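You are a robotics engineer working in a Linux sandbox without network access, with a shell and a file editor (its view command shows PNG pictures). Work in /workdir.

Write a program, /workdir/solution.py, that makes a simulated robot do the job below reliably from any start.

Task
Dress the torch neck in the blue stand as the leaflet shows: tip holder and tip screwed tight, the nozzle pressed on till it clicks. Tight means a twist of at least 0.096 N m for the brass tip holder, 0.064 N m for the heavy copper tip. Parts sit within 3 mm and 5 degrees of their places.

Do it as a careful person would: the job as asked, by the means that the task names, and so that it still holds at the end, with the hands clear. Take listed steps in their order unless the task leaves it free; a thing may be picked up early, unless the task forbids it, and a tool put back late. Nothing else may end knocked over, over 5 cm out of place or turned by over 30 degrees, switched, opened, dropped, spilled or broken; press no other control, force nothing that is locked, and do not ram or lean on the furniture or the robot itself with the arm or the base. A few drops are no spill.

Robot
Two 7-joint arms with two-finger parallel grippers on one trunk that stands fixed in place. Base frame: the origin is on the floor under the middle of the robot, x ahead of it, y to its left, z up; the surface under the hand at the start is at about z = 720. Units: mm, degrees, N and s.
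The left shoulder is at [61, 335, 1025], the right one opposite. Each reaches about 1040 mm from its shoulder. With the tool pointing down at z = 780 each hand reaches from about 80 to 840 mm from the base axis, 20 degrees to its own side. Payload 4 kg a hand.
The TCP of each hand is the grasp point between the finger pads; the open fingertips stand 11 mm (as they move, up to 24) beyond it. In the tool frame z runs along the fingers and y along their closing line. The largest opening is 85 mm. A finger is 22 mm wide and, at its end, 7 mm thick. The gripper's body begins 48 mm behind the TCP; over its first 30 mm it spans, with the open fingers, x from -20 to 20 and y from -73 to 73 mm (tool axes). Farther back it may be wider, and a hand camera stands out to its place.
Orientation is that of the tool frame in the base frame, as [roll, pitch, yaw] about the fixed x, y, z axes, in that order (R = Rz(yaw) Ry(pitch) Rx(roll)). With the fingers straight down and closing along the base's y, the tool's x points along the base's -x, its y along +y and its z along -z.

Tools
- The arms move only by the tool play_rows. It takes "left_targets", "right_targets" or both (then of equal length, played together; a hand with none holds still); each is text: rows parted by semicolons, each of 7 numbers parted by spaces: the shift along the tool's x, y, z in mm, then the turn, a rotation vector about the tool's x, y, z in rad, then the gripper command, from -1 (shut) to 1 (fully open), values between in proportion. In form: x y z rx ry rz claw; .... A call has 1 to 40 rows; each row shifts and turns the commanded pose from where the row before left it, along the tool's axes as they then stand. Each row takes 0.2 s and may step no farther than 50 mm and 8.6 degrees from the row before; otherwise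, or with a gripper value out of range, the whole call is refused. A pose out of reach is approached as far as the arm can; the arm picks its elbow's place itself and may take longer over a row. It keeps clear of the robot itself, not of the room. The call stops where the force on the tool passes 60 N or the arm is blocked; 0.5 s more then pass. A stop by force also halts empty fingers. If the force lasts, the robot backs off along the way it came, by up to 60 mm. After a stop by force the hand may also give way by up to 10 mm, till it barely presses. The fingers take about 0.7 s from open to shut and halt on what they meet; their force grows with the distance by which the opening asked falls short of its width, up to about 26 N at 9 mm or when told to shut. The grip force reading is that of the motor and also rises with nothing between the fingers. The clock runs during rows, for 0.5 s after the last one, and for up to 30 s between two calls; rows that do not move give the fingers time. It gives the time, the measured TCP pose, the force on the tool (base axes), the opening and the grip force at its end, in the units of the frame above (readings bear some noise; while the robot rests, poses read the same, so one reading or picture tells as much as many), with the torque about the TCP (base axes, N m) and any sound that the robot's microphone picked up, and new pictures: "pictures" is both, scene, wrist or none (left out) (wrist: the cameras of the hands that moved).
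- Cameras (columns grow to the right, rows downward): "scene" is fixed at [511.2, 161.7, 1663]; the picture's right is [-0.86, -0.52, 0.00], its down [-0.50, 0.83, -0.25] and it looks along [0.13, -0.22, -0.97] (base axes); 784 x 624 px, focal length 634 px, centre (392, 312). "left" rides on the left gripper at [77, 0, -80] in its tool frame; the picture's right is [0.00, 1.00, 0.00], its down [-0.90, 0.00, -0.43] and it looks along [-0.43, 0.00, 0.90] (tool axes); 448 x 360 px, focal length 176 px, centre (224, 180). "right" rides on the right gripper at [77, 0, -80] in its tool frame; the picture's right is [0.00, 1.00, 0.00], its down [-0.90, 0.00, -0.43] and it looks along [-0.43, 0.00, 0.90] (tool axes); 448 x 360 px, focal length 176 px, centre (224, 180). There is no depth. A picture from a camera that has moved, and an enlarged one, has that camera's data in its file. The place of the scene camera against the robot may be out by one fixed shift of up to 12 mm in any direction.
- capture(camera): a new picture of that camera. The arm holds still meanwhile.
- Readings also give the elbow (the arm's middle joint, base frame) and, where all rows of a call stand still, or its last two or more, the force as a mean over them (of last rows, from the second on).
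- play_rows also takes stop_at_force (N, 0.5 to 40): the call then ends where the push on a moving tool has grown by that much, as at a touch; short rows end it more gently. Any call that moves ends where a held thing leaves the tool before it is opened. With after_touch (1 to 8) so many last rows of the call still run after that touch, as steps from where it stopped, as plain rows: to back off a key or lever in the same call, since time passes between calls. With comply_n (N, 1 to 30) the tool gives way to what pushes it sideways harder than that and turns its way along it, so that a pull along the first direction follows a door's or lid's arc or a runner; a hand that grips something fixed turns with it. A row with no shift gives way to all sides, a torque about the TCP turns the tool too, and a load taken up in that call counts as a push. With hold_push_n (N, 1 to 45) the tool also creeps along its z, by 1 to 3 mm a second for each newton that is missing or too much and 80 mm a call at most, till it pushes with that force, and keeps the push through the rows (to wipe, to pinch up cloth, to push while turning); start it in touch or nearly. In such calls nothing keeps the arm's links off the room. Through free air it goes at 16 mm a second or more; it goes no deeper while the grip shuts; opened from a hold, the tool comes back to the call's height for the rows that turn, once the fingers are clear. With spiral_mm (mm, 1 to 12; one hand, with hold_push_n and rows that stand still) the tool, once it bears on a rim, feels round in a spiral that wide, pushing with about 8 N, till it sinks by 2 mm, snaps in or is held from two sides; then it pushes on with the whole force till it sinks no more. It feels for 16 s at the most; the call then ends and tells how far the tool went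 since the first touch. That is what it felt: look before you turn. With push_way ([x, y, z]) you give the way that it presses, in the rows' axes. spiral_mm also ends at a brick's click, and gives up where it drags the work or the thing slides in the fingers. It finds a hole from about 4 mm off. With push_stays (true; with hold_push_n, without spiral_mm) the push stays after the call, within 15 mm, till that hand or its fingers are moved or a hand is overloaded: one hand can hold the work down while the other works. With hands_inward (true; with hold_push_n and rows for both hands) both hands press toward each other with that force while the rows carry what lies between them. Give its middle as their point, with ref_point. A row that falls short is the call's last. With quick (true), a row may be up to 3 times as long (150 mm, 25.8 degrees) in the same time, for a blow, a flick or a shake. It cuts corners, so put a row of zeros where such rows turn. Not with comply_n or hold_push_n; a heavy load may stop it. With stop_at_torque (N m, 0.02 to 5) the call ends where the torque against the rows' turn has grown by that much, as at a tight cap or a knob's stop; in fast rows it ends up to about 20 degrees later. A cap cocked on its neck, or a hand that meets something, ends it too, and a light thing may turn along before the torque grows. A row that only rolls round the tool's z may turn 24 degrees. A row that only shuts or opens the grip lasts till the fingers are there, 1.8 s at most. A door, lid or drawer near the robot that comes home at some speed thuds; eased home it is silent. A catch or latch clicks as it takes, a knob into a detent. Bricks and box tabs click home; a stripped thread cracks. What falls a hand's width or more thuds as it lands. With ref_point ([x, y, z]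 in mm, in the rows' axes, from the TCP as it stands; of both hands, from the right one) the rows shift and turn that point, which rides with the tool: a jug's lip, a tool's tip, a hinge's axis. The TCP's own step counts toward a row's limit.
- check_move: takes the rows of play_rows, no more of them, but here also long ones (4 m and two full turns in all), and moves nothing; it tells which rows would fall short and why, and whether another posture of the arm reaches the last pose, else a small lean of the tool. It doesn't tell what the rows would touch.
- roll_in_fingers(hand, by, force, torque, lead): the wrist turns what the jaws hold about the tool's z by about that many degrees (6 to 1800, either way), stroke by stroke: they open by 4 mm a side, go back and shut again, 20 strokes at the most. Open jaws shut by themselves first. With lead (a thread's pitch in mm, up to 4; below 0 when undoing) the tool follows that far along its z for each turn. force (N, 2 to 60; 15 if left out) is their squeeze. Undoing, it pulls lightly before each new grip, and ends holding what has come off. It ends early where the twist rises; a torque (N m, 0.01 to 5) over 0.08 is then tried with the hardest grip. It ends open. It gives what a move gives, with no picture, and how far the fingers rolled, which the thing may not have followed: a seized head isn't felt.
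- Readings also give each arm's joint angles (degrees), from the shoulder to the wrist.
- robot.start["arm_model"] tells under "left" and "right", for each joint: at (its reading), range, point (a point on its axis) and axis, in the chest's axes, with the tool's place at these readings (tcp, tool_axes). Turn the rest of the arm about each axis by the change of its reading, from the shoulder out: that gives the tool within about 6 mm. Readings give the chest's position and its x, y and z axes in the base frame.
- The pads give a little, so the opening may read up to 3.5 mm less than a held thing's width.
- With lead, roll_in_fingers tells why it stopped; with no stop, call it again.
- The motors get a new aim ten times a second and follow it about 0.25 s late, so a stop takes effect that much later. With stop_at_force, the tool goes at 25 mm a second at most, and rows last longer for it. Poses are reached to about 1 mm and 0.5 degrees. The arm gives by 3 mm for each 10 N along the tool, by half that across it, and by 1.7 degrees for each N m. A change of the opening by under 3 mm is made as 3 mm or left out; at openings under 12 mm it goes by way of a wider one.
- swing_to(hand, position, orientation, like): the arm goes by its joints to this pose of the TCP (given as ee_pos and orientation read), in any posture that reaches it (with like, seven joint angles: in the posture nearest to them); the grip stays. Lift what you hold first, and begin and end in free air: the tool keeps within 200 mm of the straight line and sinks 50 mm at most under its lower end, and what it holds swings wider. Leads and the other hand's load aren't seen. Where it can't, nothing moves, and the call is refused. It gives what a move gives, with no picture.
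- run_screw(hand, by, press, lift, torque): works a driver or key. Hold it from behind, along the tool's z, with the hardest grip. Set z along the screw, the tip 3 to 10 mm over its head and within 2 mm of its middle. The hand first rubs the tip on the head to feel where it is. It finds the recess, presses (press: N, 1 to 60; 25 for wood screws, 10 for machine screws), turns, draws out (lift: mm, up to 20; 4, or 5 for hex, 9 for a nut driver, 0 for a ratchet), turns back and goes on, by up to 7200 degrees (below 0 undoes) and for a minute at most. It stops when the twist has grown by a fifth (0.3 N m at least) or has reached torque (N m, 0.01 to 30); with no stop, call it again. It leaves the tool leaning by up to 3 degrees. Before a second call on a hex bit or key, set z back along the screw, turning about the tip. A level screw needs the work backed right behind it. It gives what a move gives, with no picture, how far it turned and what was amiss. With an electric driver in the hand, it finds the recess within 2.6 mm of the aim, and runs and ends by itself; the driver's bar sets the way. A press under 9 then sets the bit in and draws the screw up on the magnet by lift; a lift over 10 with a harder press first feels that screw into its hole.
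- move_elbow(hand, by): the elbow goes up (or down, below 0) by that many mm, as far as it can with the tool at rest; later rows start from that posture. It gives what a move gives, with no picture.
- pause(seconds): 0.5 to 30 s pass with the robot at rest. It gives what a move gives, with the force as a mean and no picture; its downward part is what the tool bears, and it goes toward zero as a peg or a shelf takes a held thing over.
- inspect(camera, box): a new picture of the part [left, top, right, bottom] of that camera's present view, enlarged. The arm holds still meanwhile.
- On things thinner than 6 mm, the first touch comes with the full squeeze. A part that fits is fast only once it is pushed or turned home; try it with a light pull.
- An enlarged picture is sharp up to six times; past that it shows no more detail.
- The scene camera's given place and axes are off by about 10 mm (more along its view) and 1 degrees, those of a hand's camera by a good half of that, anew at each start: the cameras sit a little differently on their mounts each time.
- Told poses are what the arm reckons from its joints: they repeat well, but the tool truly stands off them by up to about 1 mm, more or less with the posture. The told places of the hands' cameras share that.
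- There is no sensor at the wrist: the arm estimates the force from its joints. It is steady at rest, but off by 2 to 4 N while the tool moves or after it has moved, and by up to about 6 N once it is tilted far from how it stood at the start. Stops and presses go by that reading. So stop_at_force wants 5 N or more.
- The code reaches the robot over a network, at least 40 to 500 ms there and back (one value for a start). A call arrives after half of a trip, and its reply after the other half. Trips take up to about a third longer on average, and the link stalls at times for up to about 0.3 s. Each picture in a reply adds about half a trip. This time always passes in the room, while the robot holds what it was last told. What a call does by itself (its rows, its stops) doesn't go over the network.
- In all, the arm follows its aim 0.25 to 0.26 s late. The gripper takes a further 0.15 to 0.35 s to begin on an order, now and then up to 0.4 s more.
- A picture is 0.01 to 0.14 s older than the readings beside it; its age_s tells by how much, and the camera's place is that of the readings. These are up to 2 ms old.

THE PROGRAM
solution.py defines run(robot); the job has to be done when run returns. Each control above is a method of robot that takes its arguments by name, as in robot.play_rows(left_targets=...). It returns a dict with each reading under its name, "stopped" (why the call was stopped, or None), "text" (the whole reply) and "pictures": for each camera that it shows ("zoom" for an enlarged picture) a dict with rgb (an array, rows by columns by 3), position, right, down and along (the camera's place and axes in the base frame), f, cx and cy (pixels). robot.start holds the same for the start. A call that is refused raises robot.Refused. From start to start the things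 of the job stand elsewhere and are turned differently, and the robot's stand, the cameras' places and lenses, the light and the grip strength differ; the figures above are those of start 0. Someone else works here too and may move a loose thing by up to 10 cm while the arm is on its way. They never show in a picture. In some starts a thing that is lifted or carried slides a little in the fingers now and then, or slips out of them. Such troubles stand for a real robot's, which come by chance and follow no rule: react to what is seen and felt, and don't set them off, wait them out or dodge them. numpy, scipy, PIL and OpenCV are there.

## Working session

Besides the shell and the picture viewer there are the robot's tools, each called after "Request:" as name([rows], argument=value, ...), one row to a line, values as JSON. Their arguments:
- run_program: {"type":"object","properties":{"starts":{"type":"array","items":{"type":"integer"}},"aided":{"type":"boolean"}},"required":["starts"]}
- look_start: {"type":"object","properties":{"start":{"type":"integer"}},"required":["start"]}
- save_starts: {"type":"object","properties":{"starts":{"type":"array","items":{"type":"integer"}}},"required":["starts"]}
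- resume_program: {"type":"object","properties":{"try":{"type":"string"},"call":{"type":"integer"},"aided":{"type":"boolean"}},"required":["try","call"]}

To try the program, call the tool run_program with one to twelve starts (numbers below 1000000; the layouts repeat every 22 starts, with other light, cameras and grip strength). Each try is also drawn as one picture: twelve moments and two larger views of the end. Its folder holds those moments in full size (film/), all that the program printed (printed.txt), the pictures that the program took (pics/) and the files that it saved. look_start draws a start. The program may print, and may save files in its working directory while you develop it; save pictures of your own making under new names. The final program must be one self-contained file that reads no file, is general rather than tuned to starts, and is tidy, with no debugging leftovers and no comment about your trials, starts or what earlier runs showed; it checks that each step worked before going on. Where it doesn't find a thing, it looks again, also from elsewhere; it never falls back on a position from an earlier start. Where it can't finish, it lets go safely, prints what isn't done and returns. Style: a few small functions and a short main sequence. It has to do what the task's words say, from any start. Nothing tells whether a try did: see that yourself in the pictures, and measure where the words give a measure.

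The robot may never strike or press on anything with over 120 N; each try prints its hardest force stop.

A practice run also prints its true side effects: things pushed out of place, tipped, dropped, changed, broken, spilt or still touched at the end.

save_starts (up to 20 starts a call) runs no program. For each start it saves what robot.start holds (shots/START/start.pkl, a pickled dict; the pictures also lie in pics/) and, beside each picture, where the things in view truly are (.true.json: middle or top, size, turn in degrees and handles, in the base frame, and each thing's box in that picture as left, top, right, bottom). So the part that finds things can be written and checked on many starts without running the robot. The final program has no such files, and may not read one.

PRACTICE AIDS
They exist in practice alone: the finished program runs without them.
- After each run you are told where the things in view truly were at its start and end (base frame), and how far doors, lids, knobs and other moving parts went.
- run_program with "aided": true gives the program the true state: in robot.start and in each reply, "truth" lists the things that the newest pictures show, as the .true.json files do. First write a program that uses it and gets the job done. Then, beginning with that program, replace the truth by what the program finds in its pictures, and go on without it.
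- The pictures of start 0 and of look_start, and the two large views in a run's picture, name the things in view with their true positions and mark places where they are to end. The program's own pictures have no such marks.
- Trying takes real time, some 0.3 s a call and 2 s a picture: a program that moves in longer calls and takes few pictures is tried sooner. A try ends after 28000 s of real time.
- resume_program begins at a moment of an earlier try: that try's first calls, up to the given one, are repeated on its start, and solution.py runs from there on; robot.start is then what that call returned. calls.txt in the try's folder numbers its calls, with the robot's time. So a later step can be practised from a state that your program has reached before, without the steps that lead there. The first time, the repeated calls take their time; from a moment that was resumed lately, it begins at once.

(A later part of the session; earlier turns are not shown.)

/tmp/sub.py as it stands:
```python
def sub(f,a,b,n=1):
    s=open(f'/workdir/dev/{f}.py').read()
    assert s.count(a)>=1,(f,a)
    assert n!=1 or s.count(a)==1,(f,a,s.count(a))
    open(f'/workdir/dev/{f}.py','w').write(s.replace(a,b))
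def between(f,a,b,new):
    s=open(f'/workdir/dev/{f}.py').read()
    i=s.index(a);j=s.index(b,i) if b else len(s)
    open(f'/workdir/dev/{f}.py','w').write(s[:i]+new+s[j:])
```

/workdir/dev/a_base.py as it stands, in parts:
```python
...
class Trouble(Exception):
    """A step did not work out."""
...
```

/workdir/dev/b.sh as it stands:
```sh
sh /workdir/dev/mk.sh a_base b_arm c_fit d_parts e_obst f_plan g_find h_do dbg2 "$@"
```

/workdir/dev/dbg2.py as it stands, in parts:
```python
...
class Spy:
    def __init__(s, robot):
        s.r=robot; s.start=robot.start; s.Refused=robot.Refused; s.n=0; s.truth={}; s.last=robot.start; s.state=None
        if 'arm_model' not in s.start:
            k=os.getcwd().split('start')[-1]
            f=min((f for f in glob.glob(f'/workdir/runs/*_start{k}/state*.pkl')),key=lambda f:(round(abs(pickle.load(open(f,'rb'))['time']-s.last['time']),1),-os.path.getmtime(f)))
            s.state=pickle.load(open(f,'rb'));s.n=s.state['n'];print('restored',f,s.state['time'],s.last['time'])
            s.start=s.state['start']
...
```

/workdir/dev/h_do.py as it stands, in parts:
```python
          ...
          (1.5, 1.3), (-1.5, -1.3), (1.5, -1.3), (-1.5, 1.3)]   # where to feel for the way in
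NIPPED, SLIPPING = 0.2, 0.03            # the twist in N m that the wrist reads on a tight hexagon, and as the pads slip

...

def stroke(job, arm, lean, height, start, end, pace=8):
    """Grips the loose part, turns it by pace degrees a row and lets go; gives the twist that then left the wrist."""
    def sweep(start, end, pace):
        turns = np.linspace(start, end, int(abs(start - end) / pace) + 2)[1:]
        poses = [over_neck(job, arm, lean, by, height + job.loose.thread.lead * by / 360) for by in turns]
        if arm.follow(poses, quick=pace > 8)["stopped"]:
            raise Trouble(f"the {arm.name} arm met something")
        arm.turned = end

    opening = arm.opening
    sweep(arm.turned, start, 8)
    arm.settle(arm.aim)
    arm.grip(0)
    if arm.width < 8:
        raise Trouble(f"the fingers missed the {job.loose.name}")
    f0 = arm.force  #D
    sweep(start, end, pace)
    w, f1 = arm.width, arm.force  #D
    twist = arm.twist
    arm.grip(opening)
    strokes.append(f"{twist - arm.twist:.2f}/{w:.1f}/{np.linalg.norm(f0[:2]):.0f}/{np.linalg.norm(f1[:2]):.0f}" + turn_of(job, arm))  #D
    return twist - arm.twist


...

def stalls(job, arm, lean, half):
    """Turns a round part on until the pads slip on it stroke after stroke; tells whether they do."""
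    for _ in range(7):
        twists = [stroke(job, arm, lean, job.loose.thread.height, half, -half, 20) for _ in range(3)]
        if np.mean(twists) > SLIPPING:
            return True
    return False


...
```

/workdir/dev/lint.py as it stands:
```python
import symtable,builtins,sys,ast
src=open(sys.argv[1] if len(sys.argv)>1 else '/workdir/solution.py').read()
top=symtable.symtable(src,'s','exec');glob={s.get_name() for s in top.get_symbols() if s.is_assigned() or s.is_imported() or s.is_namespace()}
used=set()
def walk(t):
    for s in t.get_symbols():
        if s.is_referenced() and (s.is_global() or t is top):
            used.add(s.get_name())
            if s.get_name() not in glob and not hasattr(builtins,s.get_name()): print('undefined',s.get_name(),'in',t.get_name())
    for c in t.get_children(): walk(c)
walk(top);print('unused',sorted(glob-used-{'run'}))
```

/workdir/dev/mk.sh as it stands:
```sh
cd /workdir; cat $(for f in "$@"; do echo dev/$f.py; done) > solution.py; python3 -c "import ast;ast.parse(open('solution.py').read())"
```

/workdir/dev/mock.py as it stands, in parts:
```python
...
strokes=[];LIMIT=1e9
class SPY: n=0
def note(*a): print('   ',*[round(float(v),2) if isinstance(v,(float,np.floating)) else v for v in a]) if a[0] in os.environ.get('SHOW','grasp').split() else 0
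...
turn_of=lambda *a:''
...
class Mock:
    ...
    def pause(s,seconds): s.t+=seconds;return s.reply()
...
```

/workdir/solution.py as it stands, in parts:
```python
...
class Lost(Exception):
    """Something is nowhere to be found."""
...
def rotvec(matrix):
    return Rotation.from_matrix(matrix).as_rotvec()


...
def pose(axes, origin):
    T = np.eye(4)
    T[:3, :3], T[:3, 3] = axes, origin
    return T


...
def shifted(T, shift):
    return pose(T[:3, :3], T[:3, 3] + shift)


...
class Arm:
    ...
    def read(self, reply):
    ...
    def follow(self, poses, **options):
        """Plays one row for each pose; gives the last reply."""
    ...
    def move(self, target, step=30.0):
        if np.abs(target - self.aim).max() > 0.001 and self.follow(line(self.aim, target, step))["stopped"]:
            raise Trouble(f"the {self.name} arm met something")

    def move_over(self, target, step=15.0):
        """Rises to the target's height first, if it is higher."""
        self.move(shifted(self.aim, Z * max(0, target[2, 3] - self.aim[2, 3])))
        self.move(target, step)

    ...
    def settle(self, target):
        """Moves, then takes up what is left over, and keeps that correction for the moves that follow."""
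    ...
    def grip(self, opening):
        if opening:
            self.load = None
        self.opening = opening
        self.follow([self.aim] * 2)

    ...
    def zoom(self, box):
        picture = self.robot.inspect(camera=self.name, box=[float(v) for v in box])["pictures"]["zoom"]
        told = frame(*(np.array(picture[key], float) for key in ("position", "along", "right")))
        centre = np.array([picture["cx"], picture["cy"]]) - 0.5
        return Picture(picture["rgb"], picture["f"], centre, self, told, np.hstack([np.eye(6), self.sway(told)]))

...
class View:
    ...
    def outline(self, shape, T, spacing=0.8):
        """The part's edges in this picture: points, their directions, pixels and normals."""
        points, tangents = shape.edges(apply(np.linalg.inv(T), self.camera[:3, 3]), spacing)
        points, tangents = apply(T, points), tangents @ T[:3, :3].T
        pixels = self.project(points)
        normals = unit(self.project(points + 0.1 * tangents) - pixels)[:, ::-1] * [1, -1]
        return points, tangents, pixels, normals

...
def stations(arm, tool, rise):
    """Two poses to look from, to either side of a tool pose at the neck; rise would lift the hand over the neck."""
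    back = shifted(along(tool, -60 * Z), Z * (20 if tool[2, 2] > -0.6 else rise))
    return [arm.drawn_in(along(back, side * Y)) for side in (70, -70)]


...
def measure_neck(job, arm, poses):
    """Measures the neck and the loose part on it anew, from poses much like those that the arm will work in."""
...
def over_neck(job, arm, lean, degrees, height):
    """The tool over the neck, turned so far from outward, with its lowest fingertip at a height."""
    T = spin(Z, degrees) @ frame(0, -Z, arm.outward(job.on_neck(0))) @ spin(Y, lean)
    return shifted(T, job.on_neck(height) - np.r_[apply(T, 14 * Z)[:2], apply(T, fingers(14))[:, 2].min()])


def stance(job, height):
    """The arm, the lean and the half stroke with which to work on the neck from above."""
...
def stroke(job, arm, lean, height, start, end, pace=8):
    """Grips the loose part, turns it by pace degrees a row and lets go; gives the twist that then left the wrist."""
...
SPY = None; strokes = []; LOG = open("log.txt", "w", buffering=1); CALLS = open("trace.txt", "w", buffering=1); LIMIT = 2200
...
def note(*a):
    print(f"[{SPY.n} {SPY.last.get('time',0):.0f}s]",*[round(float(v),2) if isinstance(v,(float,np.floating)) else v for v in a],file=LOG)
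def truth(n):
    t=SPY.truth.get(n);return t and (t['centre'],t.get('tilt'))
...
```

```bash
cd /workdir; cp solution.py dev/sol032.py; ls runs/032_start24/state* runs/032_start22/state*; cat > dev/x1.py <<'EOF'


def tip_turn(arm):
    arm.zoom([150,100,300,220]);t=SPY.truth.get('tip');return t.get('turn',t.get('yaw'))
def screw_tight(job, part):
    thread = part.thread
    arm, lean, half = stance(job, thread.height)
    measure_neck(job, arm, stations(arm, over_neck(job, arm, lean, 0, thread.height), 40))
    note('truth', SPY.truth.get('tip'))
    arm.grip(2 * part.shape.outline[:, 1].max() + 11)
    arm.move_over(over_neck(job, arm, lean, 0, thread.height + 45))
    arm.settle(over_neck(job, arm, lean, 0, thread.height))
    arm.turned = 0
    note('start angle', tip_turn(arm))
    for _ in range(1440 // (2 * half) - 1):
        stroke(job, arm, lean, thread.height, half, -half)
    note("run", " ".join(strokes)); strokes.clear()
    for _ in range((2 * half + 60) // 10):
        stroke(job, arm, lean, thread.height, 5, -5)
    note("small", " ".join(strokes)); strokes.clear()
    for _ in range(4):
        stroke(job, arm, lean, thread.height, half, -half)
    note("full", " ".join(strokes)); strokes.clear()
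    opening = arm.opening
    P = lambda by: over_neck(job, arm, lean, by, thread.height + thread.lead * by / 360)
    for pace in (2, 8):
      for limit in (0.04, 0.07, 0.1, 0.14, 0.2):
        out = []
        for shut in (0, 1):
            arm.move(P(40)); arm.settle(P(40))
            if shut: arm.grip(0)
            t0 = arm.twist; ff = SPY.last[arm.name + '_finger_force']
            r = arm.follow([P(by) for by in np.arange(40 - pace, -41, -pace)], stop_at_torque=limit)
            went = np.degrees(np.linalg.norm(rotvec(arm.pose[:3, :3] @ P(40)[:3, :3].T)))
            t1 = arm.twist
            arm.grip(opening)
            out.append(f"shut {shut} ff {ff} went {went:.0f} t {t0:.3f} {t1:.3f} {arm.twist:.3f} {(r['stopped'] or '')[:110]}")
        note('limit', limit, pace, ' | '.join(out), tip_turn(arm))
    for rep in range(3):
        arm.move(P(20)); arm.settle(P(20)); arm.grip(0); out = [arm.twist]
        for by in (19, 18, 16, 12, 4, -4, -12, -20):
            arm.follow([P(by)]); out.append(arm.twist)
        for _ in range(3):
            arm.read(arm.robot.pause(seconds=1)); out.append(arm.twist)
        arm.grip(opening); out.append(arm.twist)
        note('static', np.round(out, 3).tolist(), tip_turn(arm))
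    note(SPY.last['text'])
    arm.move(shifted(arm.aim, 50 * Z), 10)
    raise Lost('experiment over')
EOF
sh dev/b.sh x1; grep -n "DONE diffuser" runs/032_start24/log.txt runs/032_start22/log.txt
```

```text
runs/032_start22/state0184.pkl
runs/032_start22/state0255.pkl
runs/032_start22/state0590.pkl
runs/032_start22/state0659.pkl
runs/032_start22/state0845.pkl
runs/032_start22/state0951.pkl
runs/032_start24/state0185.pkl
runs/032_start24/state0256.pkl
runs/032_start24/state0448.pkl
runs/032_start24/state0517.pkl
runs/032_start24/state0758.pkl
runs/032_start24/state0867.pkl
runs/032_start24/log.txt:58:[517 872s] DONE diffuser None
runs/032_start22/log.txt:72:[659 1150s] DONE diffuser None
```

Request:
resume_program(try="032_start24", call=517, aided=true)

```text
start 24: the program crashed; ended at 872 s after 0 calls; force stops 0; side effects: none; picture: runs/033_start24/film.png
truly, at the start (base frame, mm): blue torch neck stand middle [720.0, 80.0, 774.0], turned -117.0 degrees; red neck insulator middle [724.0, 287.0, 738.0], turned 58.0 degrees; steel nozzle spring middle [599.0, 316.0, 737.0], turned -28.0 degrees; white gas diffuser middle [827.0, -74.0, 728.0], turned -9.0 degrees; brass tip holder middle [580.0, 261.0, 740.0], turned -154.0 degrees; heavy copper tip middle [581.0, -110.0, 726.0], turned 32.0 degrees; conical nozzle middle [611.0, -37.0, 733.0], turned 71.0 degrees; small parts board middle [661.0, 263.0, 729.0], turned -105.0 degrees; small spares board middle [705.0, -115.0, 734.0], turned -90.0 degrees; blue work t-shirt middle [732.0, -342.0, 768.0], its own corners (two of the hem, then the upper outer ends) [[724.0, -248.0, 728.0], [751.0, -353.0, 726.0], [603.0, -262.0, 736.0], [792.0, -273.0, 725.0]], the middle of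 its top edge [700.0, -453.0, 729.0], 12% lying open; grey laundry tray middle [710.0, -350.0, 750.0], turned 180.0 degrees; folded blue t-shirt middle [727.0, 617.0, 749.0], turned -89.0 degrees; folded blue t-shirt middle [732.0, 622.0, 729.0], turned -91.0 degrees
truly, at the end (base frame, mm): blue torch neck stand middle [720.0, 80.0, 774.0], turned -117.0 degrees; red neck insulator middle [706.0, 53.0, 804.0], turned 101.0 degrees; steel nozzle spring middle [706.0, 53.0, 815.0], turned 143.0 degrees; white gas diffuser middle [706.0, 53.0, 841.0], turned 34.0 degrees; brass tip holder middle [706.0, 53.0, 835.0], turned 157.0 degrees; heavy copper tip middle [581.0, -110.0, 726.0], turned 32.0 degrees; conical nozzle middle [611.0, -37.0, 733.0], turned 71.0 degrees; small parts board middle [661.0, 263.0, 729.0], turned -105.0 degrees; small spares board middle [705.0, -115.0, 734.0], turned -90.0 degrees; torch neck leaflet middle [968.0, 87.0, 853.0], turned -95.0 degrees; folded blue t-shirt middle [727.0, 617.0, 749.0], turned -89.0 degrees; folded blue t-shirt middle [732.0, 622.0, 729.0], turned -91.0 degrees
Traceback (most recent call last):
  File "solution.py", line 1399, in run
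    job, to_do = Job(robot), list(PARTS)
                 ~~~^^^^^^^
  File "solution.py", line 861, in __init__
    self.arms = left, right = Arm(robot, "left"), Arm(robot, "right")
                              ~~~^^^^^^^^^^^^^^^
  File "solution.py", line 146, in __init__
    self.lens = robot.start["pictures"][name]
                ~~~~~~~~~~~~~~~~~~~~~~~^^^^^^
KeyError: 'left'
```

```bash
cd /workdir; sed -i "s/if 'arm_model' not in s.start:/if 'left' not in s.start.get('pictures',{}):/" dev/dbg2.py; sed -i "s/abs(pickle.load(open(f,'rb'))\['time'\]-s.last\['time'\])/abs(pickle.load(open(f,'rb'))['time']-s.last.get('time',872))/; s/print('restored',f,s.state\['time'\],s.last\['time'\])/print('restored',f,s.state['time'],s.last.get('time'),list(s.start))/" dev/dbg2.py; sh dev/b.sh x1; cat runs/033_start24/printed.txt | head -3
```

```text
Traceback (most recent call last):
```

Request:
resume_program(try="032_start24", call=517, aided=true)

```text
start 24: the program ran to its end; ended at 1576 s after 495 calls; force stops 0; side effects: none; picture: runs/034_start24/film.png
truly, at the start (base frame, mm): blue torch neck stand middle [720.0, 80.0, 774.0], turned -117.0 degrees; red neck insulator middle [724.0, 287.0, 738.0], turned 58.0 degrees; steel nozzle spring middle [599.0, 316.0, 737.0], turned -28.0 degrees; white gas diffuser middle [827.0, -74.0, 728.0], turned -9.0 degrees; brass tip holder middle [580.0, 261.0, 740.0], turned -154.0 degrees; heavy copper tip middle [581.0, -110.0, 726.0], turned 32.0 degrees; conical nozzle middle [611.0, -37.0, 733.0], turned 71.0 degrees; small parts board middle [661.0, 263.0, 729.0], turned -105.0 degrees; small spares board middle [705.0, -115.0, 734.0], turned -90.0 degrees; blue work t-shirt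 middle [732.0, -342.0, 768.0], its own corners (two of the hem, then the upper outer ends) [[724.0, -248.0, 728.0], [751.0, -353.0, 726.0], [603.0, -262.0, 736.0], [792.0, -273.0, 725.0]], the middle of its top edge [700.0, -453.0, 729.0], 12% lying open; grey laundry tray middle [710.0, -350.0, 750.0], turned 180.0 degrees; folded blue t-shirt middle [727.0, 617.0, 749.0], turned -89.0 degrees; folded blue t-shirt middle [732.0, 622.0, 729.0], turned -91.0 degrees
truly, at the end (base frame, mm): blue torch neck stand middle [720.0, 80.0, 774.0], turned -117.0 degrees; red neck insulator middle [706.0, 53.0, 804.0], turned 101.0 degrees; steel nozzle spring middle [706.0, 53.0, 815.0], turned 143.0 degrees; white gas diffuser middle [706.0, 53.0, 841.0], turned 34.0 degrees; brass tip holder middle [706.0, 53.0, 835.0], turned 157.0 degrees; heavy copper tip middle [706.0, 53.0, 861.0], turned -148.0 degrees; conical nozzle middle [611.0, -37.0, 733.0], turned 71.0 degrees; blue work t-shirt middle [732.0, -342.0, 768.0], its own corners (two of the hem, then the upper outer ends) [[724.0, -248.0, 728.0], [751.0, -353.0, 726.0], [603.0, -262.0, 736.0], [792.0, -273.0, 725.0]], the middle of its top edge [700.0, -453.0, 729.0], 12% lying open; grey laundry tray middle [710.0, -350.0, 750.0], turned 180.0 degrees; small parts board middle [661.0, 263.0, 729.0], turned -105.0 degrees; folded blue t-shirt middle [727.0, 617.0, 749.0], turned -89.0 degrees; folded blue t-shirt middle [732.0, 622.0, 729.0], turned -91.0 degrees
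restored /workdir/runs/032_start24/state0517.pkl 872.1 872.2 ['stopped', 'text', 'time', 'left_ee_pos', 'left_orientation', 'left_force', 'left_ft_torque', 'left_width', 'left_finger_force', 'left_joint angles', 'left_elbow', 'right_ee_pos', 'right_orientation', 'right_force', 'right_ft_torque', 'right_width', 'right_finger_force', 'right_joint angles', 'right_elbow', 'chest position', 'chest axes', '4.97 times; it has an f, cx and cy of its own', 'truth', 'pictures', 'arm_model']
Not done: tip, nozzle, as experiment over.
```

```bash
cd /workdir; tail -n +8 runs/034_start24/log.txt | cut -c1-900
```

```text
[578 959s] in hand tip [0.58 0.58 0.6  0.6 ] [-0.3   0.2  -0.59] 0.31 12.0
[585 969s] lowered tip [57.8  49.07] [0.26 0.13] [ 1.5 -0.6 -1.1]
[600 996s] neck left [706.57  53.33 797.87] 0.62
[600 996s] sits tip [ 0.1  -0.06 49.19] 0.74 0.7 ([706.0, 53.0, 866.0], 0)
[600 996s] truth {'name': 'heavy copper tip', 'centre': [706.0, 53.0, 866.0], 'size': [12.0, 12.0, 38.0], 'yaw': -148.0, 'tilt': 0, 'foot_top_z': [847.0, 885.0]}
[607 1004s] start angle -148.0
[688 1152s] run 0.05/12.0/1/0@92.0 0.05/11.5/0/3@-28.0 0.07/12.0/1/3@-149.0 -0.03/12.0/0/3@91.0 0.19/11.5/1/2@-29.0 0.18/12.0/2/4@-149.0 0.00/12.0/1/3@91.0 -0.02/11.5/2/5@-29.0 0.02/12.0/2/6@-149.0 -0.07/12.0/1/4@90.0 0.07/11.5/1/4@-30.0
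[806 1280s] small -0.01/11.5/1/1@-40.0 0.00/12.0/2/1@-50.0 0.00/11.5/0/1@-60.0 0.01/12.0/1/1@-70.0 -0.05/12.0/2/2@-81.0 -0.01/12.0/1/2@-90.0 0.01/12.0/2/1@-101.0 0.00/12.0/1/1@-111.0 0.00/12.0/1/1@-121.0 0.02/11.5/1/2@-131.0 0.05/12.0/1/2@-138.0 0.04/12.0/3/2@-147.0 0.08/12.0/2/2@-148.0 0.11/12.0/2/2@-148.0 0.11/12.0/2/3@-148.0 0.14/12.0/2/2@-148.0 0.03/12.0/3/3@-148.0 0.10/12.0/2/1@-148.0
[834 1331s] full 0.04/12.0/2/0@-148.0 0.23/12.0/0/3@-148.0 0.08/12.0/2/1@-148.0 -0.01/12.0/1/0@-148.0
[846 1346s] limit 0.04 2 shut 0 ff 0.0 went 6 t -0.050 -0.130 -0.130 stopped in row 5 (left hand): the torque grew by the amount asked; the commanded pose is now the measured one | shut 1 ff 33.5 went 1 t -0.110 -0.220 -0.220 stopped in row 2 (left hand): the torque grew by the amount asked; the commanded pose is now the measured one -148.0
[857 1366s] limit 0.07 2 shut 0 ff 0.0 went 68 t -0.120 -0.140 -0.150 stopped in row 36 (left hand): the torque grew by the amount asked; the commanded pose is now the measured one | shut 1 ff 33.8 went 1 t -0.140 -0.140 -0.100 stopped in row 2 (left hand): the torque grew by the amount asked; the commanded pose is now the measured one -148.0
[871 1390s] limit 0.1 2 shut 0 ff 0.0 went 80 t -0.120 -0.280 -0.270  | shut 1 ff 34.5 went 1 t -0.300 -0.220 -0.190 stopped in row 3 (left hand): the torque grew by the amount asked; the commanded pose is now the measured one -148.0
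[882 1412s] limit 0.14 2 shut 0 ff 0.1 went 80 t -0.090 -0.260 -0.260  | shut 1 ff 33.7 went 6 t -0.200 -0.200 -0.140 stopped in row 4 (left hand): the torque grew by the amount asked; the commanded pose is now the measured one -148.0
[896 1436s] limit 0.2 2 shut 0 ff 0.1 went 80 t -0.060 -0.100 -0.110  | shut 1 ff 33.9 went 3 t -0.420 -0.310 -0.270 stopped in row 3 (left hand): the torque grew by the amount asked; the commanded pose is now the measured one -148.0
[908 1448s] limit 0.04 8 shut 0 ff 0.0 went 17 t -0.280 -0.020 -0.020 stopped in row 4 (left hand): the torque grew by the amount asked; the commanded pose is now the measured one | shut 1 ff 33.6 went 1 t -0.370 -0.170 -0.140 stopped in row 2 (left hand): the torque grew by the amount asked; the commanded pose is now the measured one -148.0
[920 1464s] limit 0.07 8 shut 0 ff 0.1 went 80 t -0.150 -0.270 -0.270  | shut 1 ff 33.9 went 2 t -0.350 -0.240 -0.200 stopped in row 2 (left hand): the torque grew by the amount asked; the commanded pose is now the measured one -148.0
[933 1479s] limit 0.1 8 shut 0 ff 0.1 went 52 t -0.170 -0.200 -0.150 stopped in row 8 (left hand): the torque grew by the amount asked; the commanded pose is now the measured one | shut 1 ff 33.7 went 2 t -0.160 -0.320 -0.280 stopped in row 2 (left hand): the torque grew by the amount asked; the commanded pose is now the measured one -148.0
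[944 1493s] limit 0.14 8 shut 0 ff 0.1 went 27 t -0.300 -0.230 -0.190 stopped in row 5 (left hand): the torque grew by the amount asked; the commanded pose is now the measured one | shut 1 ff 33.7 went 24 t -0.180 -0.090 -0.060 stopped in row 5 (left hand): the torque grew by the amount asked; the commanded pose is now the measured one -148.0
[956 1508s] limit 0.2 8 shut 0 ff 0.0 went 18 t -0.320 -0.240 -0.250 stopped in row 3 (left hand): the torque grew by the amount asked; the commanded pose is now the measured one | shut 1 ff 33.5 went 80 t -0.160 -0.050 -0.070  -148.0
[974 1529s] static [-0.24, -0.15, -0.1, -0.12, -0.12, -0.2, -0.14, -0.07, -0.3, -0.32, -0.32, -0.33, -0.34] -148.0
[992 1549s] static [-0.23, -0.12, -0.08, -0.12, -0.09, -0.07, -0.09, -0.19, -0.28, -0.32, -0.32, -0.32, -0.33] -148.0
[1008 1567s] static [-0.49, -0.3, -0.28, -0.21, -0.27, -0.3, -0.08, -0.03, -0.19, -0.22, -0.22, -0.22, -0.23] -148.0
[1008 1567s] time: 1567.4
left_ee_pos: [704.7, 54.5, 880.9]
left_orientation: [179.9, -10.0, -43.2]
left_force: [-0.6, -2.0, 0.7]
left_mean force: [-0.4, -1.26, 0.53]
left_ft_torque: [0.42, -0.15, -0.23]
left_width: 22.7
left_finger_force: 0.1
left_joint angles: [17.8, 55.9, -9.8, 48.7, 5.0, 66.4, 18.9]
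left_elbow: [393.1, 228.8, 1260.9]
right_ee_pos: [480.3, -399.8, 999.3]
right_orientation: [179.9, 0.0, 0.2]
right_force: [0.7, 1.4, -0.6]
right_mean force: [0.64, 1.26, -0.66]
right_ft_torque: [-0.32, -0.03, -0.21]
right_width: 21.1
right_finger_force: 0.0
right_joint angles: [-12.6, 18.7, -4.2, 92.8, 1.5, 68.5, 8.3]
right_elbow: [190.1, -365.1, 1424.2]
left joints allow a turn about the tool's z of: [170.0, -210.0]
chest position: [-0.1, 0.0, 1024.8]
chest axes: [[1.0, 0.0, 0.0], [0.0, 1.0, 0.0], [0.0, 0.0, 1.0]]
[1009 1570s] experiment over run:1405 fit_part:1389 fasten:1370 screw_tight:1520
```

```bash
cd /workdir; sed -n 1,75p runs/032_start30/log.txt | cut -c1-260; grep -n REFUSED runs/032_*/trace.txt | cut -c1-420
```

```text
[33 30s] neck candidate 0.72 [737.01  42.69 809.8 ]
[73 105s] calibrated right [728.73  29.23 794.63] 0.91 [-4.75  1.39 15.85] [ 0.48  0.64  0.45 -0.01  0.02 -0.03  0.19 -0.03 -0.14 -0.01] 11
[114 180s] calibrated left [730.54  29.06 796.86] 0.86 [-0.53 -4.26 -2.56] [ 0.21 -0.23  0.35  0.    0.02  0.02  0.02  0.01  0.01  0.01] 11
[114 180s] candidates insulator [(0.75, 567.0, 217.0), (0.62, 860.0, -526.0), (0.43, 864.0, -399.0), (0.34, 885.0, -442.0), (0.28, 856.0, -554.0)]
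[140 206s] identify insulator [567.46 216.69 730.  ] [568.95 216.27 737.5 ] [ 0. -0.  1.] {'insulator': 0.8}
[140 206s] grasp [('left', 1.21, True, 12, 12)]
[148 226s] hover insulator 0.89 [-0.07 -0.12  0.56]
[155 237s] down insulator [-0.1  -0.84 -0.31] [0.  0.2 0.9] 26.0
[158 240s] gripped insulator 0.88 20.0 20.1 [-6.35 -0.65 19.74]
[167 252s] neck left [730.66  29.38 796.95] 0.83
[169 253s] in hand insulator [0.89 0.89 0.89 0.89] [-1.25 -0.51 -1.55] 0.29 19.6
[173 263s] lowered insulator [36.39 18.29 19.39] [-0.15  0.05] [-0.9  0.9  0.5]
[182 272s] neck left [730.79  29.38 796.86] 0.66
[182 272s] sits insulator [-0.39  0.08 17.34] 14.11 0.88 None
[182 272s] trouble the insulator is stuck 20 mm too high None fit_part:1389 fasten:1372 measure_neck:1190
[207 296s] identify insulator [731.75  28.94 819.93] [731.69  28.72 819.54] [ 0.23 -0.05  0.97] {'insulator': 0.8}
[207 296s] grasp [('left', 1.12, True, 16, 30)]
[215 314s] hover insulator 0.88 [-0.01  0.33 -0.19]
[222 325s] down insulator [-0.25  1.08  0.89] [ 0.7  1.6 -0.9] 26.0
[225 328s] gripped insulator 0.87 20.4 20.1 [-6.02 -0.33 19.85]
[229 335s] HEARD heard: thud {}
[229 335s] STOPPED swing_to stopped (left hand): the held thing left the tool; the commanded pose is now the measured one
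[229 335s] trouble the part slipped out of the fingers None fit_part:1387 fetch:1363 set_on:1219 measure_neck:1168 swing:321 hop:286 read:168
[254 356s] identify insulator [731.69  28.72 819.54] [719.65  14.5  837.66] [-0.33  0.22  0.92] {'insulator': 0.24}
[284 373s] candidates insulator [(0.79, 677.0, -24.0), (0.74, 679.0, -22.0), (0.62, 859.0, -526.0), (0.43, 864.0, -399.0), (0.33, 884.0, -441.0)]
[309 400s] identify insulator [677.31 -24.18 730.  ] [676.99 -22.16 723.9 ] [0.01 0.   1.  ] {'insulator': 0.84}
[309 400s] grasp [('right', 1.7, True, 20, 20)]
[318 425s] hover insulator 0.95 [-0.13 -0.44  0.03]
[323 434s] down insulator [ 0.44 -0.59  0.63] [-0.8 -0.2 -0.6] 26.0
[326 437s] gripped insulator 0.95 20.4 20.1 [ 1.52 -0.85 22.88]
[330 451s] trouble it found no way there; nothing moved None fit_part:1387 fetch:1363 set_on:1219 measure_neck:1168 swing:321 hop:286 g:1433 call:67 _answer:53
[333 465s] trouble the part slipped out of the fingers None fit_part:1383 let_go:1143 lay_down:1112 feel:265 follow:247 read:168
[361 493s] identify insulator [676.99 -22.16 723.9 ] [664.63 -35.83 715.82] [ 0.05 -0.36  0.93] {'insulator': 0.08}
[391 512s] candidates insulator [(0.83, 558.0, -35.0), (0.79, 558.0, -29.0), (0.61, 856.0, -526.0), (0.43, 864.0, -397.0), (0.32, 884.0, -441.0)]
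[416 539s] identify insulator [557.91 -35.33 730.  ] [555.66 -32.61 724.27] [0. 0. 1.] {'insulator': 0.91}
[416 539s] grasp [('right', 1.39, True, 20, 20)]
[424 556s] hover insulator 0.82 [-0.1   0.26  0.2 ]
[428 564s] down insulator [-0.12  0.04  0.09] [-0.9 -0.9  0.4] 26.0
[431 567s] gripped insulator 0.89 20.0 20.1 [-7.96  0.23 20.3 ]
[440 578s] neck right [728.61  29.23 794.85] 0.92
[442 579s] in hand insulator [0.94 0.94 0.93 0.93] [-0.02  0.37  0.09] 0.34 20.0
[448 593s] lowered insulator [36.32  1.05] [0.34 0.08] [-1.2 -0.3  2.7]
[458 604s] neck right [728.65  29.32 794.63] 0.89
[458 604s] sits insulator [ 0.25 -0.02  0.73] 0.67 0.72 None
[458 604s] DONE insulator None
[458 604s] rss 361 cpu 68.09
[458 604s] candidates spring [(0.86, 631.0, -282.0), (0.81, 653.0, -95.0), (0.73, 520.0, 213.0), (0.82, 490.0, -228.0), (0.66, 725.0, -134.0)]
[485 639s] identify spring [ 630.75 -282.49  730.  ] [ 630.24 -281.35  726.59] [0. 0. 1.] {'spring': 0.55, 'diffuser': 0.82}
[510 668s] identify spring [653.43 -94.72 730.  ] [651.74 -95.28 735.72] [-0.1  -0.36  0.93] {'spring': 0.29, 'diffuser': 0.29}
[536 697s] identify spring [519.7  213.34 730.  ] [517.99 212.58 730.72] [-0.23 -0.77  0.59] {'spring': 0.63, 'diffuser': 0.47}
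[536 697s] grasp [('left', 1.38, True, 10, 45)]
[544 723s] hover spring 0.77 [-0.29 -0.   -0.57]
[552 734s] down spring [ 0.55 -1.32  0.4 ] [-0.4  0.7  0. ] 24.8
[555 737s] gripped spring 0.79 19.6 19.1 [-8.99  0.87 20.32]
[565 752s] neck left [730.42  29.19 798.08] 0.82
[567 754s] in hand spring [0.96 0.96 0.97 0.97] [ 0.66 -0.39 -0.05] 0.28 19.6
[572 764s] lowered spring [36.49 12.54] [0.1  0.03] [1.4 0.4 0.9]
[582 778s] neck left [730.63  29.33 796.86] 0.67
[582 778s] sits spring [-0.48 -0.39 12.53] 1.54 0.67 None
[582 778s] DONE spring None
[582 778s] rss 370 cpu 105.44
[582 778s] candidates holder [(0.55, 581.0, 290.0), (0.33, 874.0, 550.0), (0.25, 874.0, 439.0), (0.24, 881.0, 335.0), (0.23, 874.0, 459.0)]
[608 806s] identify holder [580.6  289.76 730.  ] [582.18 288.16 739.71] [-0.94 -0.32 -0.1 ] {'holder': 0.79}
[608 806s] grasp [('left', 1.2, True, 12, 84)]
[617 834s] hover holder 0.9 [-0.15  0.33  0.13]
[625 846s] down holder [ 0.2  -0.41 -0.23] [-0.8  0.3  0.3] 18.3
[628 849s] gripped holder 0.85 12.7 12.4 [-10.42   0.25  21.79]
[640 868s] neck left [730.11  29.27 797.66] 0.74
[642 870s] in hand holder [0.73 0.73 0.74 0.74] [ 0.21 -0.54 -0.05] 0.38 12.7
[648 878s] lowered holder [36.75 28.38] [ 0.43 -0.21] [ 3.  -0.6 -0.4]
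[661 898s] neck left [730.67  29.25 796.86] 0.64
[661 898s] sits holder [-0.02  0.02 29.01] 0.21 0.7 None
[779 1117s] run holder left 18 60 0.08/12.7/1/2 0.03/12.7/2/5 0.05/12.7/3/4 0.03/12.7/3/3 -0.04/12.7/2/1 0.02/12.7/2/4 0.03/12.7/3/3 0.00/12.7/4/2 0.05/12.7/3/3 0.02/12.7/4/3 0.00/12.7/2/4 0.01/12.7/2/4 0.00/12.7/4/3 0.04/12.7/4/4 0.03/12.7/3/3 0.12/12.7/2/4
[797 1138s] nipped True 0.17/17.2/2/1 0.28/17.6/2/0 0.35/17.6/1/1
[805 1147s] neck left [730.39  29.1  796.86] 0.61
runs/032_start30/trace.txt:127:331 swing_to REFUSED it found no way there; nothing moved {'hand': 'right', 'position': [704.3859455214862, 99.83961089943284, 933.2866897491806], 'orientation': [179.15314446579993, 20.93235387742754, 178.2392183332259], 'like': [37.4398479335586, 61.812769076783276, -5.52825270475058, 28.696358488055274, 18.591369107234314, 73.58513850425746, 136.2721534
```

View /workdir/runs/032_start30/film.png

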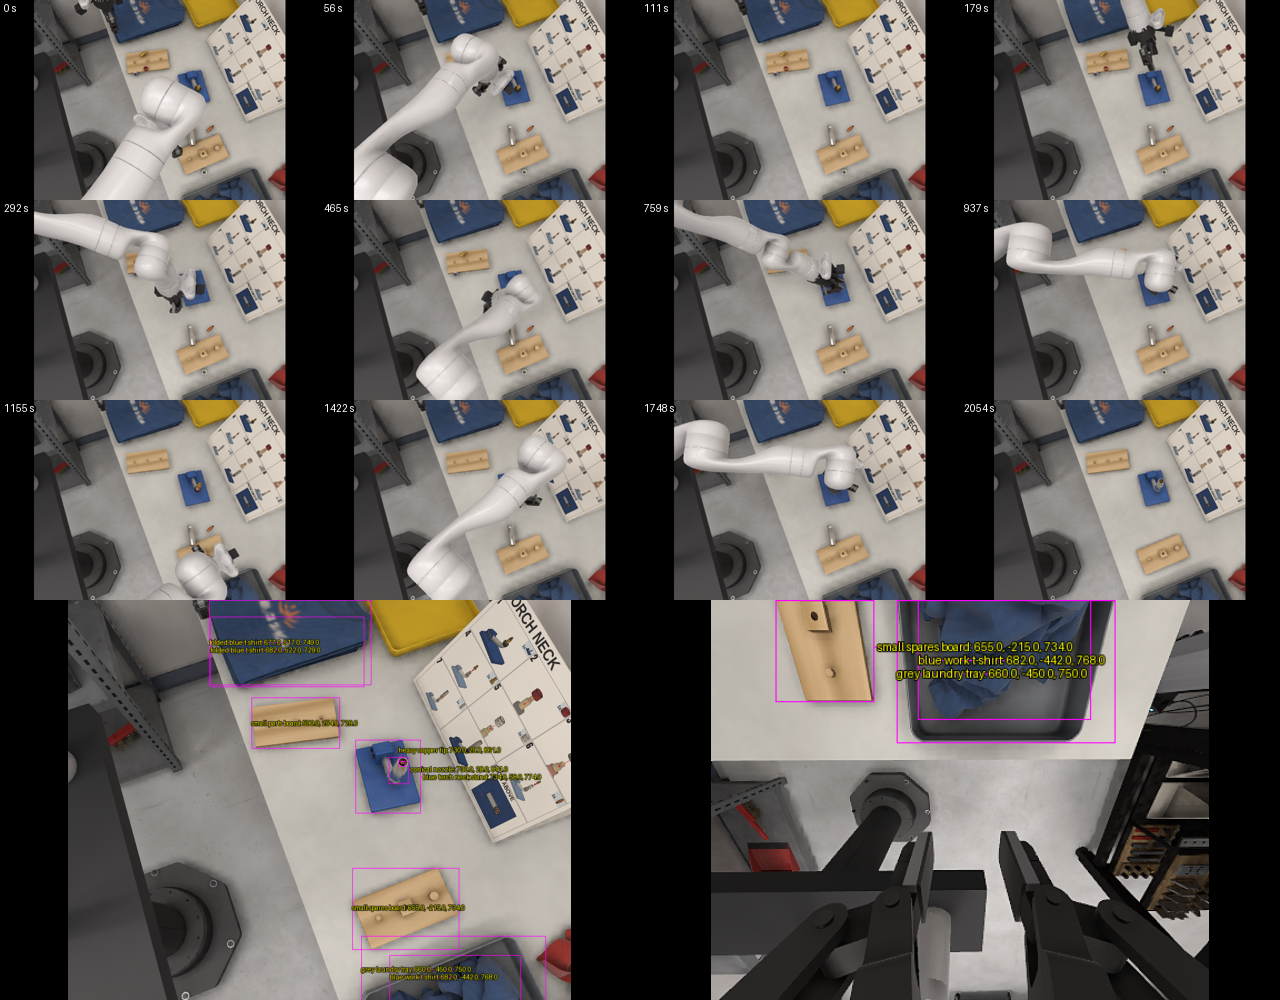

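```bash
cd /workdir; sed -n 119,134p runs/032_start30/trace.txt | cut -c1-260; python3 - <<'EOF'
import glob,re
P=dict(insulator=0,spring=12,diffuser=35,nozzle=13.4)
E=dict(insulator=20,spring=20,diffuser=47,nozzle=44)
for f in sorted(glob.glob('runs/0[23]*/log.txt')):
    L=open(f).read().split('\n')
    for i,l in enumerate(L):
        m=re.search(r'lowered (\w+) \[([^\]]*)\]',l)
        if m and m[1] in P:
            h=float(m[2].split()[-1])
            if P[m[1]]+2.5<h<E[m[1]] and 'lowered' not in L[i+1]:
                s=next((x for x in L[i+1:i+5] if 'sits' in x),'')
                print(f[5:-8],m[1],m[2],'|',s[s.find('sits'):][:70])
EOF
```

```text
321 play_rows right 429.1 [673.7, -35.8, 770.1] [179.4, 19.9, -107.9] F [-1.4, -1.2, -0.1] w 26.0 J [13.1, 59.4, -11.0, 66.6, -10.2, 43.6, -118.9] [413.2, -254.0, 1240.2] 
322 play_rows right 429.9 [674.6, -36.1, 769.9] [179.4, 19.9, -108.0] F [-2.2, 0.2, -0.9] w 26.0 J [13.0, 59.5, -10.9, 66.4, -10.2, 43.8, -118.8] [414.1, -254.3, 1239.1] 
323 play_rows right 434.4 [676.8, -28.5, 747.0] [179.4, 19.9, -107.9] F [-0.8, -0.2, -0.6] w 26.0 J [13.8, 62.1, -10.6, 65.3, -10.5, 42.2, -118.6] [422.0, -247.1, 1223.0] stopped in row 17 (right hand): the force on the tool changed by as much as was asked; th
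326 play_rows right 437.2 [675.4, -28.4, 747.1] [179.3, 19.8, -107.8] F [-2.7, -2.5, 1.1] w 20.4 J [13.9, 62.0, -10.6, 65.2, -10.4, 42.5, -118.6] [420.9, -246.1, 1222.9] 
327 play_rows right 439.0 [676.0, -27.9, 777.5] [179.5, 19.9, -107.9] F [-1.3, 0.4, -2.1] w 20.4 J [14.2, 59.2, -10.1, 65.1, -10.7, 45.0, -119.5] [411.1, -247.1, 1240.8] 
328 play_rows right 440.7 [675.8, -28.3, 923.6] [179.4, 19.8, -107.9] F [-0.4, -0.3, -0.9] w 20.4 J [15.5, 49.4, -7.9, 56.6, -11.2, 62.8, -123.7] [369.1, -250.0, 1299.0] 
329 swing_to right 445.9 [685.4, 14.0, 927.4] [-166.5, -5.9, -11.9] F [0.3, -0.8, -1.1] w 20.4 J [22.7, 53.0, -8.3, 47.0, -0.3, 67.2, -38.0] [371.9, -206.0, 1279.2] 
330 swing_to right 451.0 [695.3, 57.3, 929.8] [166.8, -6.8, 84.9] F [0.1, -0.8, -0.3] w 20.4 J [30.5, 57.2, -6.8, 37.6, 9.1, 71.0, 48.9] [367.1, -156.2, 1252.9] 
331 swing_to REFUSED it found no way there; nothing moved {'hand': 'right', 'position': [704.3859455214862, 99.83961089943284, 933.2866897491806], 'orientation': [179.15314446579993, 20.93235387742754, 178.2392183332259], 'like': [37.4398479335586, 61.81276907
331 swing_to right 455.4 [641.5, 34.4, 926.8] [-171.7, -2.4, 17.5] F [-0.6, -0.2, 0.3] w 20.0 J [26.8, 56.6, -5.7, 38.1, -2.9, 81.4, -11.8] [376.1, -177.0, 1256.9] 
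332 swing_to right 459.3 [588.2, 11.1, 923.0] [179.4, 19.8, -47.9] F [0.1, -0.1, -0.8] w 20.0 J [21.0, 55.9, -8.2, 43.3, -12.0, 87.4, -72.6] [387.0, -210.0, 1261.8] 
333 play_rows right 465.4 [588.4, 10.1, 785.2] [179.3, 19.8, -47.8] F [1.2, 0.7, -0.3] w 0.0 J [20.7, 63.5, -7.8, 52.9, -12.3, 71.1, -67.6] [414.1, -202.1, 1212.9] stopped in row 18 (right hand): the held thing left the tool; the commanded pose is now the meas
334 play_rows right 466.8 [588.2, 10.5, 785.0] [179.4, 19.8, -47.8] F [-0.2, 0.1, -0.1] w 6.0 J [20.7, 63.5, -7.8, 52.9, -12.3, 70.9, -67.6] [414.1, -202.1, 1212.9] 
335 play_rows right 468.2 [595.4, 2.9, 814.1] [179.4, 19.8, -47.8] F [0.2, 0.1, -1.2] w 6.0 J [20.0, 61.9, -7.7, 50.7, -12.3, 74.8, -67.8] [409.9, -208.1, 1224.0] 
336 play_rows right 469.6 [595.4, 2.5, 921.7] [179.4, 19.7, -47.8] F [-0.1, -0.9, -1.6] w 6.0 J [20.5, 56.4, -7.3, 42.2, -12.6, 88.3, -71.5] [389.8, -212.0, 1258.1] 
337 swing_to right 473.9 [670.9, -11.1, 920.4] [-179.9, -15.2, 28.0] F [-1.3, -1.1, 1.3] w 6.0 J [23.0, 47.5, -9.7, 59.9, 8.5, 57.9, -4.2] [347.1, -214.0, 1310.0] 
029_start0 spring 36.39 19.29 18.9  | sits spring [ 0.21 -0.32 13.06] 0.88 0.75 ([603.0, -108.0, 815.0], 0)
029_start0 nozzle 87.5  19.46 19.05 | sits nozzle [-0.05  0.62 16.73] 1.99 0.59 ([604.0, -109.0, 859.0], 3)
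029_start2 insulator 35.75 19.36 19.25 | sits insulator [-0.07 -0.12  0.61] 0.76 0.64 ([706.0, 53.0, 804.0], 0)
029_start7 nozzle 87.91 23.26 20.33 17.44 17.34 | sits nozzle [ 0.06  0.4  10.53] 1.76 0.39 ([695.0, -42.0, 853.0], 3)
029_start8 spring 36.73 19.81 19.41 | sits spring [ 0.22  0.05 12.61] 0.84 0.76 ([730.0, 29.0, 815.0], 0)
030_start0 insulator 35.97 19.37 18.87 | sits insulator [ 0.21 -0.14  0.95] 0.86 0.72 ([639.0, -53.0, 804.0], 0
030_start0 nozzle 56.69 20.3  19.38 19.31 | sits nozzle [ 0.37 -0.38 19.2 ] 3.63 0.76 ([638.0, -52.0, 858.0], 3)
030_start10 nozzle 88.27 19.56 18.57 18.76 | sits nozzle [-0.01  0.18 19.17] 2.71 0.77 ([645.0, -133.0, 858.0], 3)
030_start11 nozzle 87.82 21.19 20.59 | sits nozzle [-0.1   0.06 19.74] 1.91 0.65 ([755.0, -141.0, 859.0], 2)
030_start4 insulator 36.79 19.39 19.29 | sits insulator [-0.37 -0.12  0.59] 0.53 0.63 ([638.0, -11.0, 804.0], 0
030_start4 diffuser 57.55 52.4  42.65 42.65 | sits diffuser [-0.11  0.02 34.6 ] 0.88 0.7 ([638.0, -11.0, 841.0], 0)
030_start7 insulator 36.16 13.57 13.07 | sits insulator [-0.   -0.14  1.25] 0.68 0.71 ([701.0, -43.0, 804.0], 0
030_start8 spring 37.31 20.68 19.68 19.8  | sits spring [-0.04  0.13 12.14] 0.59 0.72 ([730.0, 29.0, 815.0], 0)
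030_start9 nozzle 87.79 19.12 18.71 | sits nozzle [ 0.7   0.08 19.8 ] 3.82 0.72 ([649.0, -4.0, 859.0], 4)
031_start17 nozzle 87.88 20.18 20.18 | sits nozzle [ 0.94 -0.29 20.18] 3.41 0.76 None
031_start20 insulator 36.86 19.85 19.85 | sits insulator [ 0.31 -0.29 -0.26] 1.58 0.71 None
031_start20 nozzle 87.93 34.26 34.98 | sits nozzle [-0.1   0.21 20.19] 2.83 0.65 None
031_start21 nozzle 88.78 19.3  19.17 | sits nozzle [ 0.34 -0.15 18.91] 3.36 0.75 None
032_start22 nozzle 87.88 21.81 18.91 18.87 | sits nozzle [-0.11  0.11 19.24] 3.1 0.76 None
032_start24 insulator 36.6  19.9  19.91 | sits insulator [ 0.04 -0.18  0.53] 0.75 0.71 None
032_start26 nozzle 56.35 20.41 19.61 19.59 | sits nozzle [-0.34 -0.36 19.  ] 2.92 0.78 None
032_start28 diffuser 57.73 42.23 42.23 | sits diffuser [ 0.25  0.   34.92] 0.97 0.79 None
032_start30 insulator 36.39 18.29 19.39 | sits insulator [-0.39  0.08 17.34] 14.11 0.88 None
032_start31 nozzle 88.54 33.1  32.74 | sits nozzle [ 0.39  0.08 20.36] 3.03 0.68 None
```

```bash
cd /workdir; cat > /tmp/e2.py <<'EOF'
exec(open('/tmp/sub.py').read())
between('h_do','def stroke(','    opening = arm.opening','''def stroke(job, arm, lean, height, start, end):
    """Grips the loose part, turns it and lets go; gives the twist that then left the wrist."""
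    def sweep(start, end):
        turns = np.linspace(start, end, int(abs(start - end) / 8) + 2)[1:]
        poses = [over_neck(job, arm, lean, by, height + job.loose.thread.lead * by / 360) for by in turns]
        if arm.follow(poses)["stopped"]:
            raise Trouble(f"the {arm.name} arm met something")
        arm.turned = end

''')
sub('h_do','sweep(arm.turned, start, 8)','sweep(arm.turned, start)')
sub('h_do','sweep(start, end, pace)\n','sweep(start, end)\n')
sub('h_do','w, f1 = arm.width, arm.force  #D','w, f1 = arm.width, SPY.last[arm.name + "_finger_force"]  #D')
sub('h_do','/{np.linalg.norm(f0[:2]):.0f}/{np.linalg.norm(f1[:2]):.0f}"','/{f1:.0f}"')
sub('h_do','    f0 = arm.force  #D\n','')
between('h_do','def stalls(','def screw_tight','''def stall(job, arm, lean):
    """Turns a round part on, a little at a time, until the pads slip on it; tells whether they do."""
    twists = []
    for _ in range(30):
        twists.append(stroke(job, arm, lean, job.loose.thread.height, 5, -5))
        if len(twists) > 3 and np.mean(twists[-4:]) > SLIPPING:
            strokes.append("|"); [stroke(job, arm, lean, job.loose.thread.height, 5, -5) for _ in range(6)]  #D
            strokes.append("|"); [stroke(job, arm, lean, job.loose.thread.height, 2.5, -2.5) for _ in range(6)]  #D
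            return True
    return False


''')
sub('h_do','stalls(job, arm, lean, half)','stall(job, arm, lean)')
sub('h_do','NIPPED, SLIPPING = 0.2, 0.03 ','NIPPED, SLIPPING = 0.2, 0.05 ')
EOF
python3 /tmp/e2.py; sed -i "s/s.last.get('time',872)/s.last['time']/; s/,list(s.start))/)/" dev/dbg2.py; sh dev/b.sh; python3 dev/lint.py; sed -n '/^def stroke/,/^def press(/p' dev/h_do.py; timeout 500 python3 dev/mock.py 2 2>&1 | tail -8
```

```text
unused []
def stroke(job, arm, lean, height, start, end):
    """Grips the loose part, turns it and lets go; gives the twist that then left the wrist."""
    def sweep(start, end):
        turns = np.linspace(start, end, int(abs(start - end) / 8) + 2)[1:]
        poses = [over_neck(job, arm, lean, by, height + job.loose.thread.lead * by / 360) for by in turns]
        if arm.follow(poses)["stopped"]:
            raise Trouble(f"the {arm.name} arm met something")
        arm.turned = end

    opening = arm.opening
    sweep(arm.turned, start)
    arm.settle(arm.aim)
    arm.grip(0)
    if arm.width < 8:
        raise Trouble(f"the fingers missed the {job.loose.name}")
    sweep(start, end)
    w, f1 = arm.width, SPY.last[arm.name + "_finger_force"]  #D
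    twist = arm.twist
    arm.grip(opening)
    strokes.append(f"{twist - arm.twist:.2f}/{w:.1f}/{f1:.0f}" + turn_of(job, arm))  #D
    return twist - arm.twist


def nip(job, arm, lean):
    """Turns a hexagon by its flats, a little at a time, until it holds against the wrist; tells whether it does."""
    for count in range(36):
        start = 30 - 5 * count % 60
        if all(stroke(job, arm, lean, job.loose.seat + 2.5, start, start - 5) > NIPPED for _ in range(2)):
            return True
    return False


def stall(job, arm, lean):
    """Turns a round part on, a little at a time, until the pads slip on it; tells whether they do."""
    twists = []
    for _ in range(30):
        twists.append(stroke(job, arm, lean, job.loose.thread.height, 5, -5))
        if len(twists) > 3 and np.mean(twists[-4:]) > SLIPPING:
            strokes.append("|"); [stroke(job, arm, lean, job.loose.thread.height, 5, -5) for _ in range(6)]  #D
            strokes.append("|"); [stroke(job, arm, lean, job.loose.thread.height, 2.5, -2.5) for _ in range(6)]  #D
            return True
    return False


def screw_tight(job, part):
    """Runs the part home by its round body and tightens it; tells whether it is tight."""
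    thread = part.thread
    arm, lean, half = stance(job, thread.height)
    measure_neck(job, arm, stations(arm, over_neck(job, arm, lean, 0, thread.height), 40))
    arm.grip(2 * part.shape.outline[:, 1].max() + 11)
    arm.move_over(over_neck(job, arm, lean, 0, thread.height + 45))
    arm.settle(over_neck(job, arm, lean, 0, thread.height))
    arm.turned = 0
    for _ in range(int(((job.height - part.seat) / thread.lead + thread.extra) * 180 / half)):
        stroke(job, arm, lean, thread.height, half, -half)
    note("run", part.name, arm.name, lean, half, " ".join(strokes)); strokes.clear()  #D
    tight = nip(job, arm, lean) if part.shape.hexagon else stall(job, arm, lean)
    note("nipped", tight, " ".join(strokes)); strokes.clear()  #D
    arm.move(shifted(arm.aim, 50 * Z), 10)
    return tight


def press(job, arm, lean, force):
  File "/workdir/dev/mock.py", line 62, in dry
    for part in PARTS: print('  ',part.name);fit_part(job,part)
                                             ~~~~~~~~^^^^^^^^^^
  File "<string>", line 1391, in fit_part
  File "<string>", line 1372, in fasten
  File "<string>", line 1306, in screw_tight
  File "<string>", line 1268, in stroke
AttributeError: type object 'SPY' has no attribute 'last'
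```

```bash
cd /workdir; sed -i 's/^class SPY: n=0/class SPY: n=0;last={"left_finger_force":0,"right_finger_force":0}/' dev/mock.py; timeout 500 python3 dev/mock.py 2 2>&1 | tail -4; python3 - <<'EOF'
exec(open('/tmp/sub.py').read())
sub('h_do','''    arm.turned = 0
''','''    arm.turned = 0
    strokes.append(turn_of(job, arm))  #D
''')
EOF
sh dev/b.sh; python3 dev/lint.py
```

```text
    grasp [('right', 0.43, True, 1, 90)]
   nozzle
    grasp [('right', 0.62, True, 0, 90)]
calls 444 time 841
unused []
```

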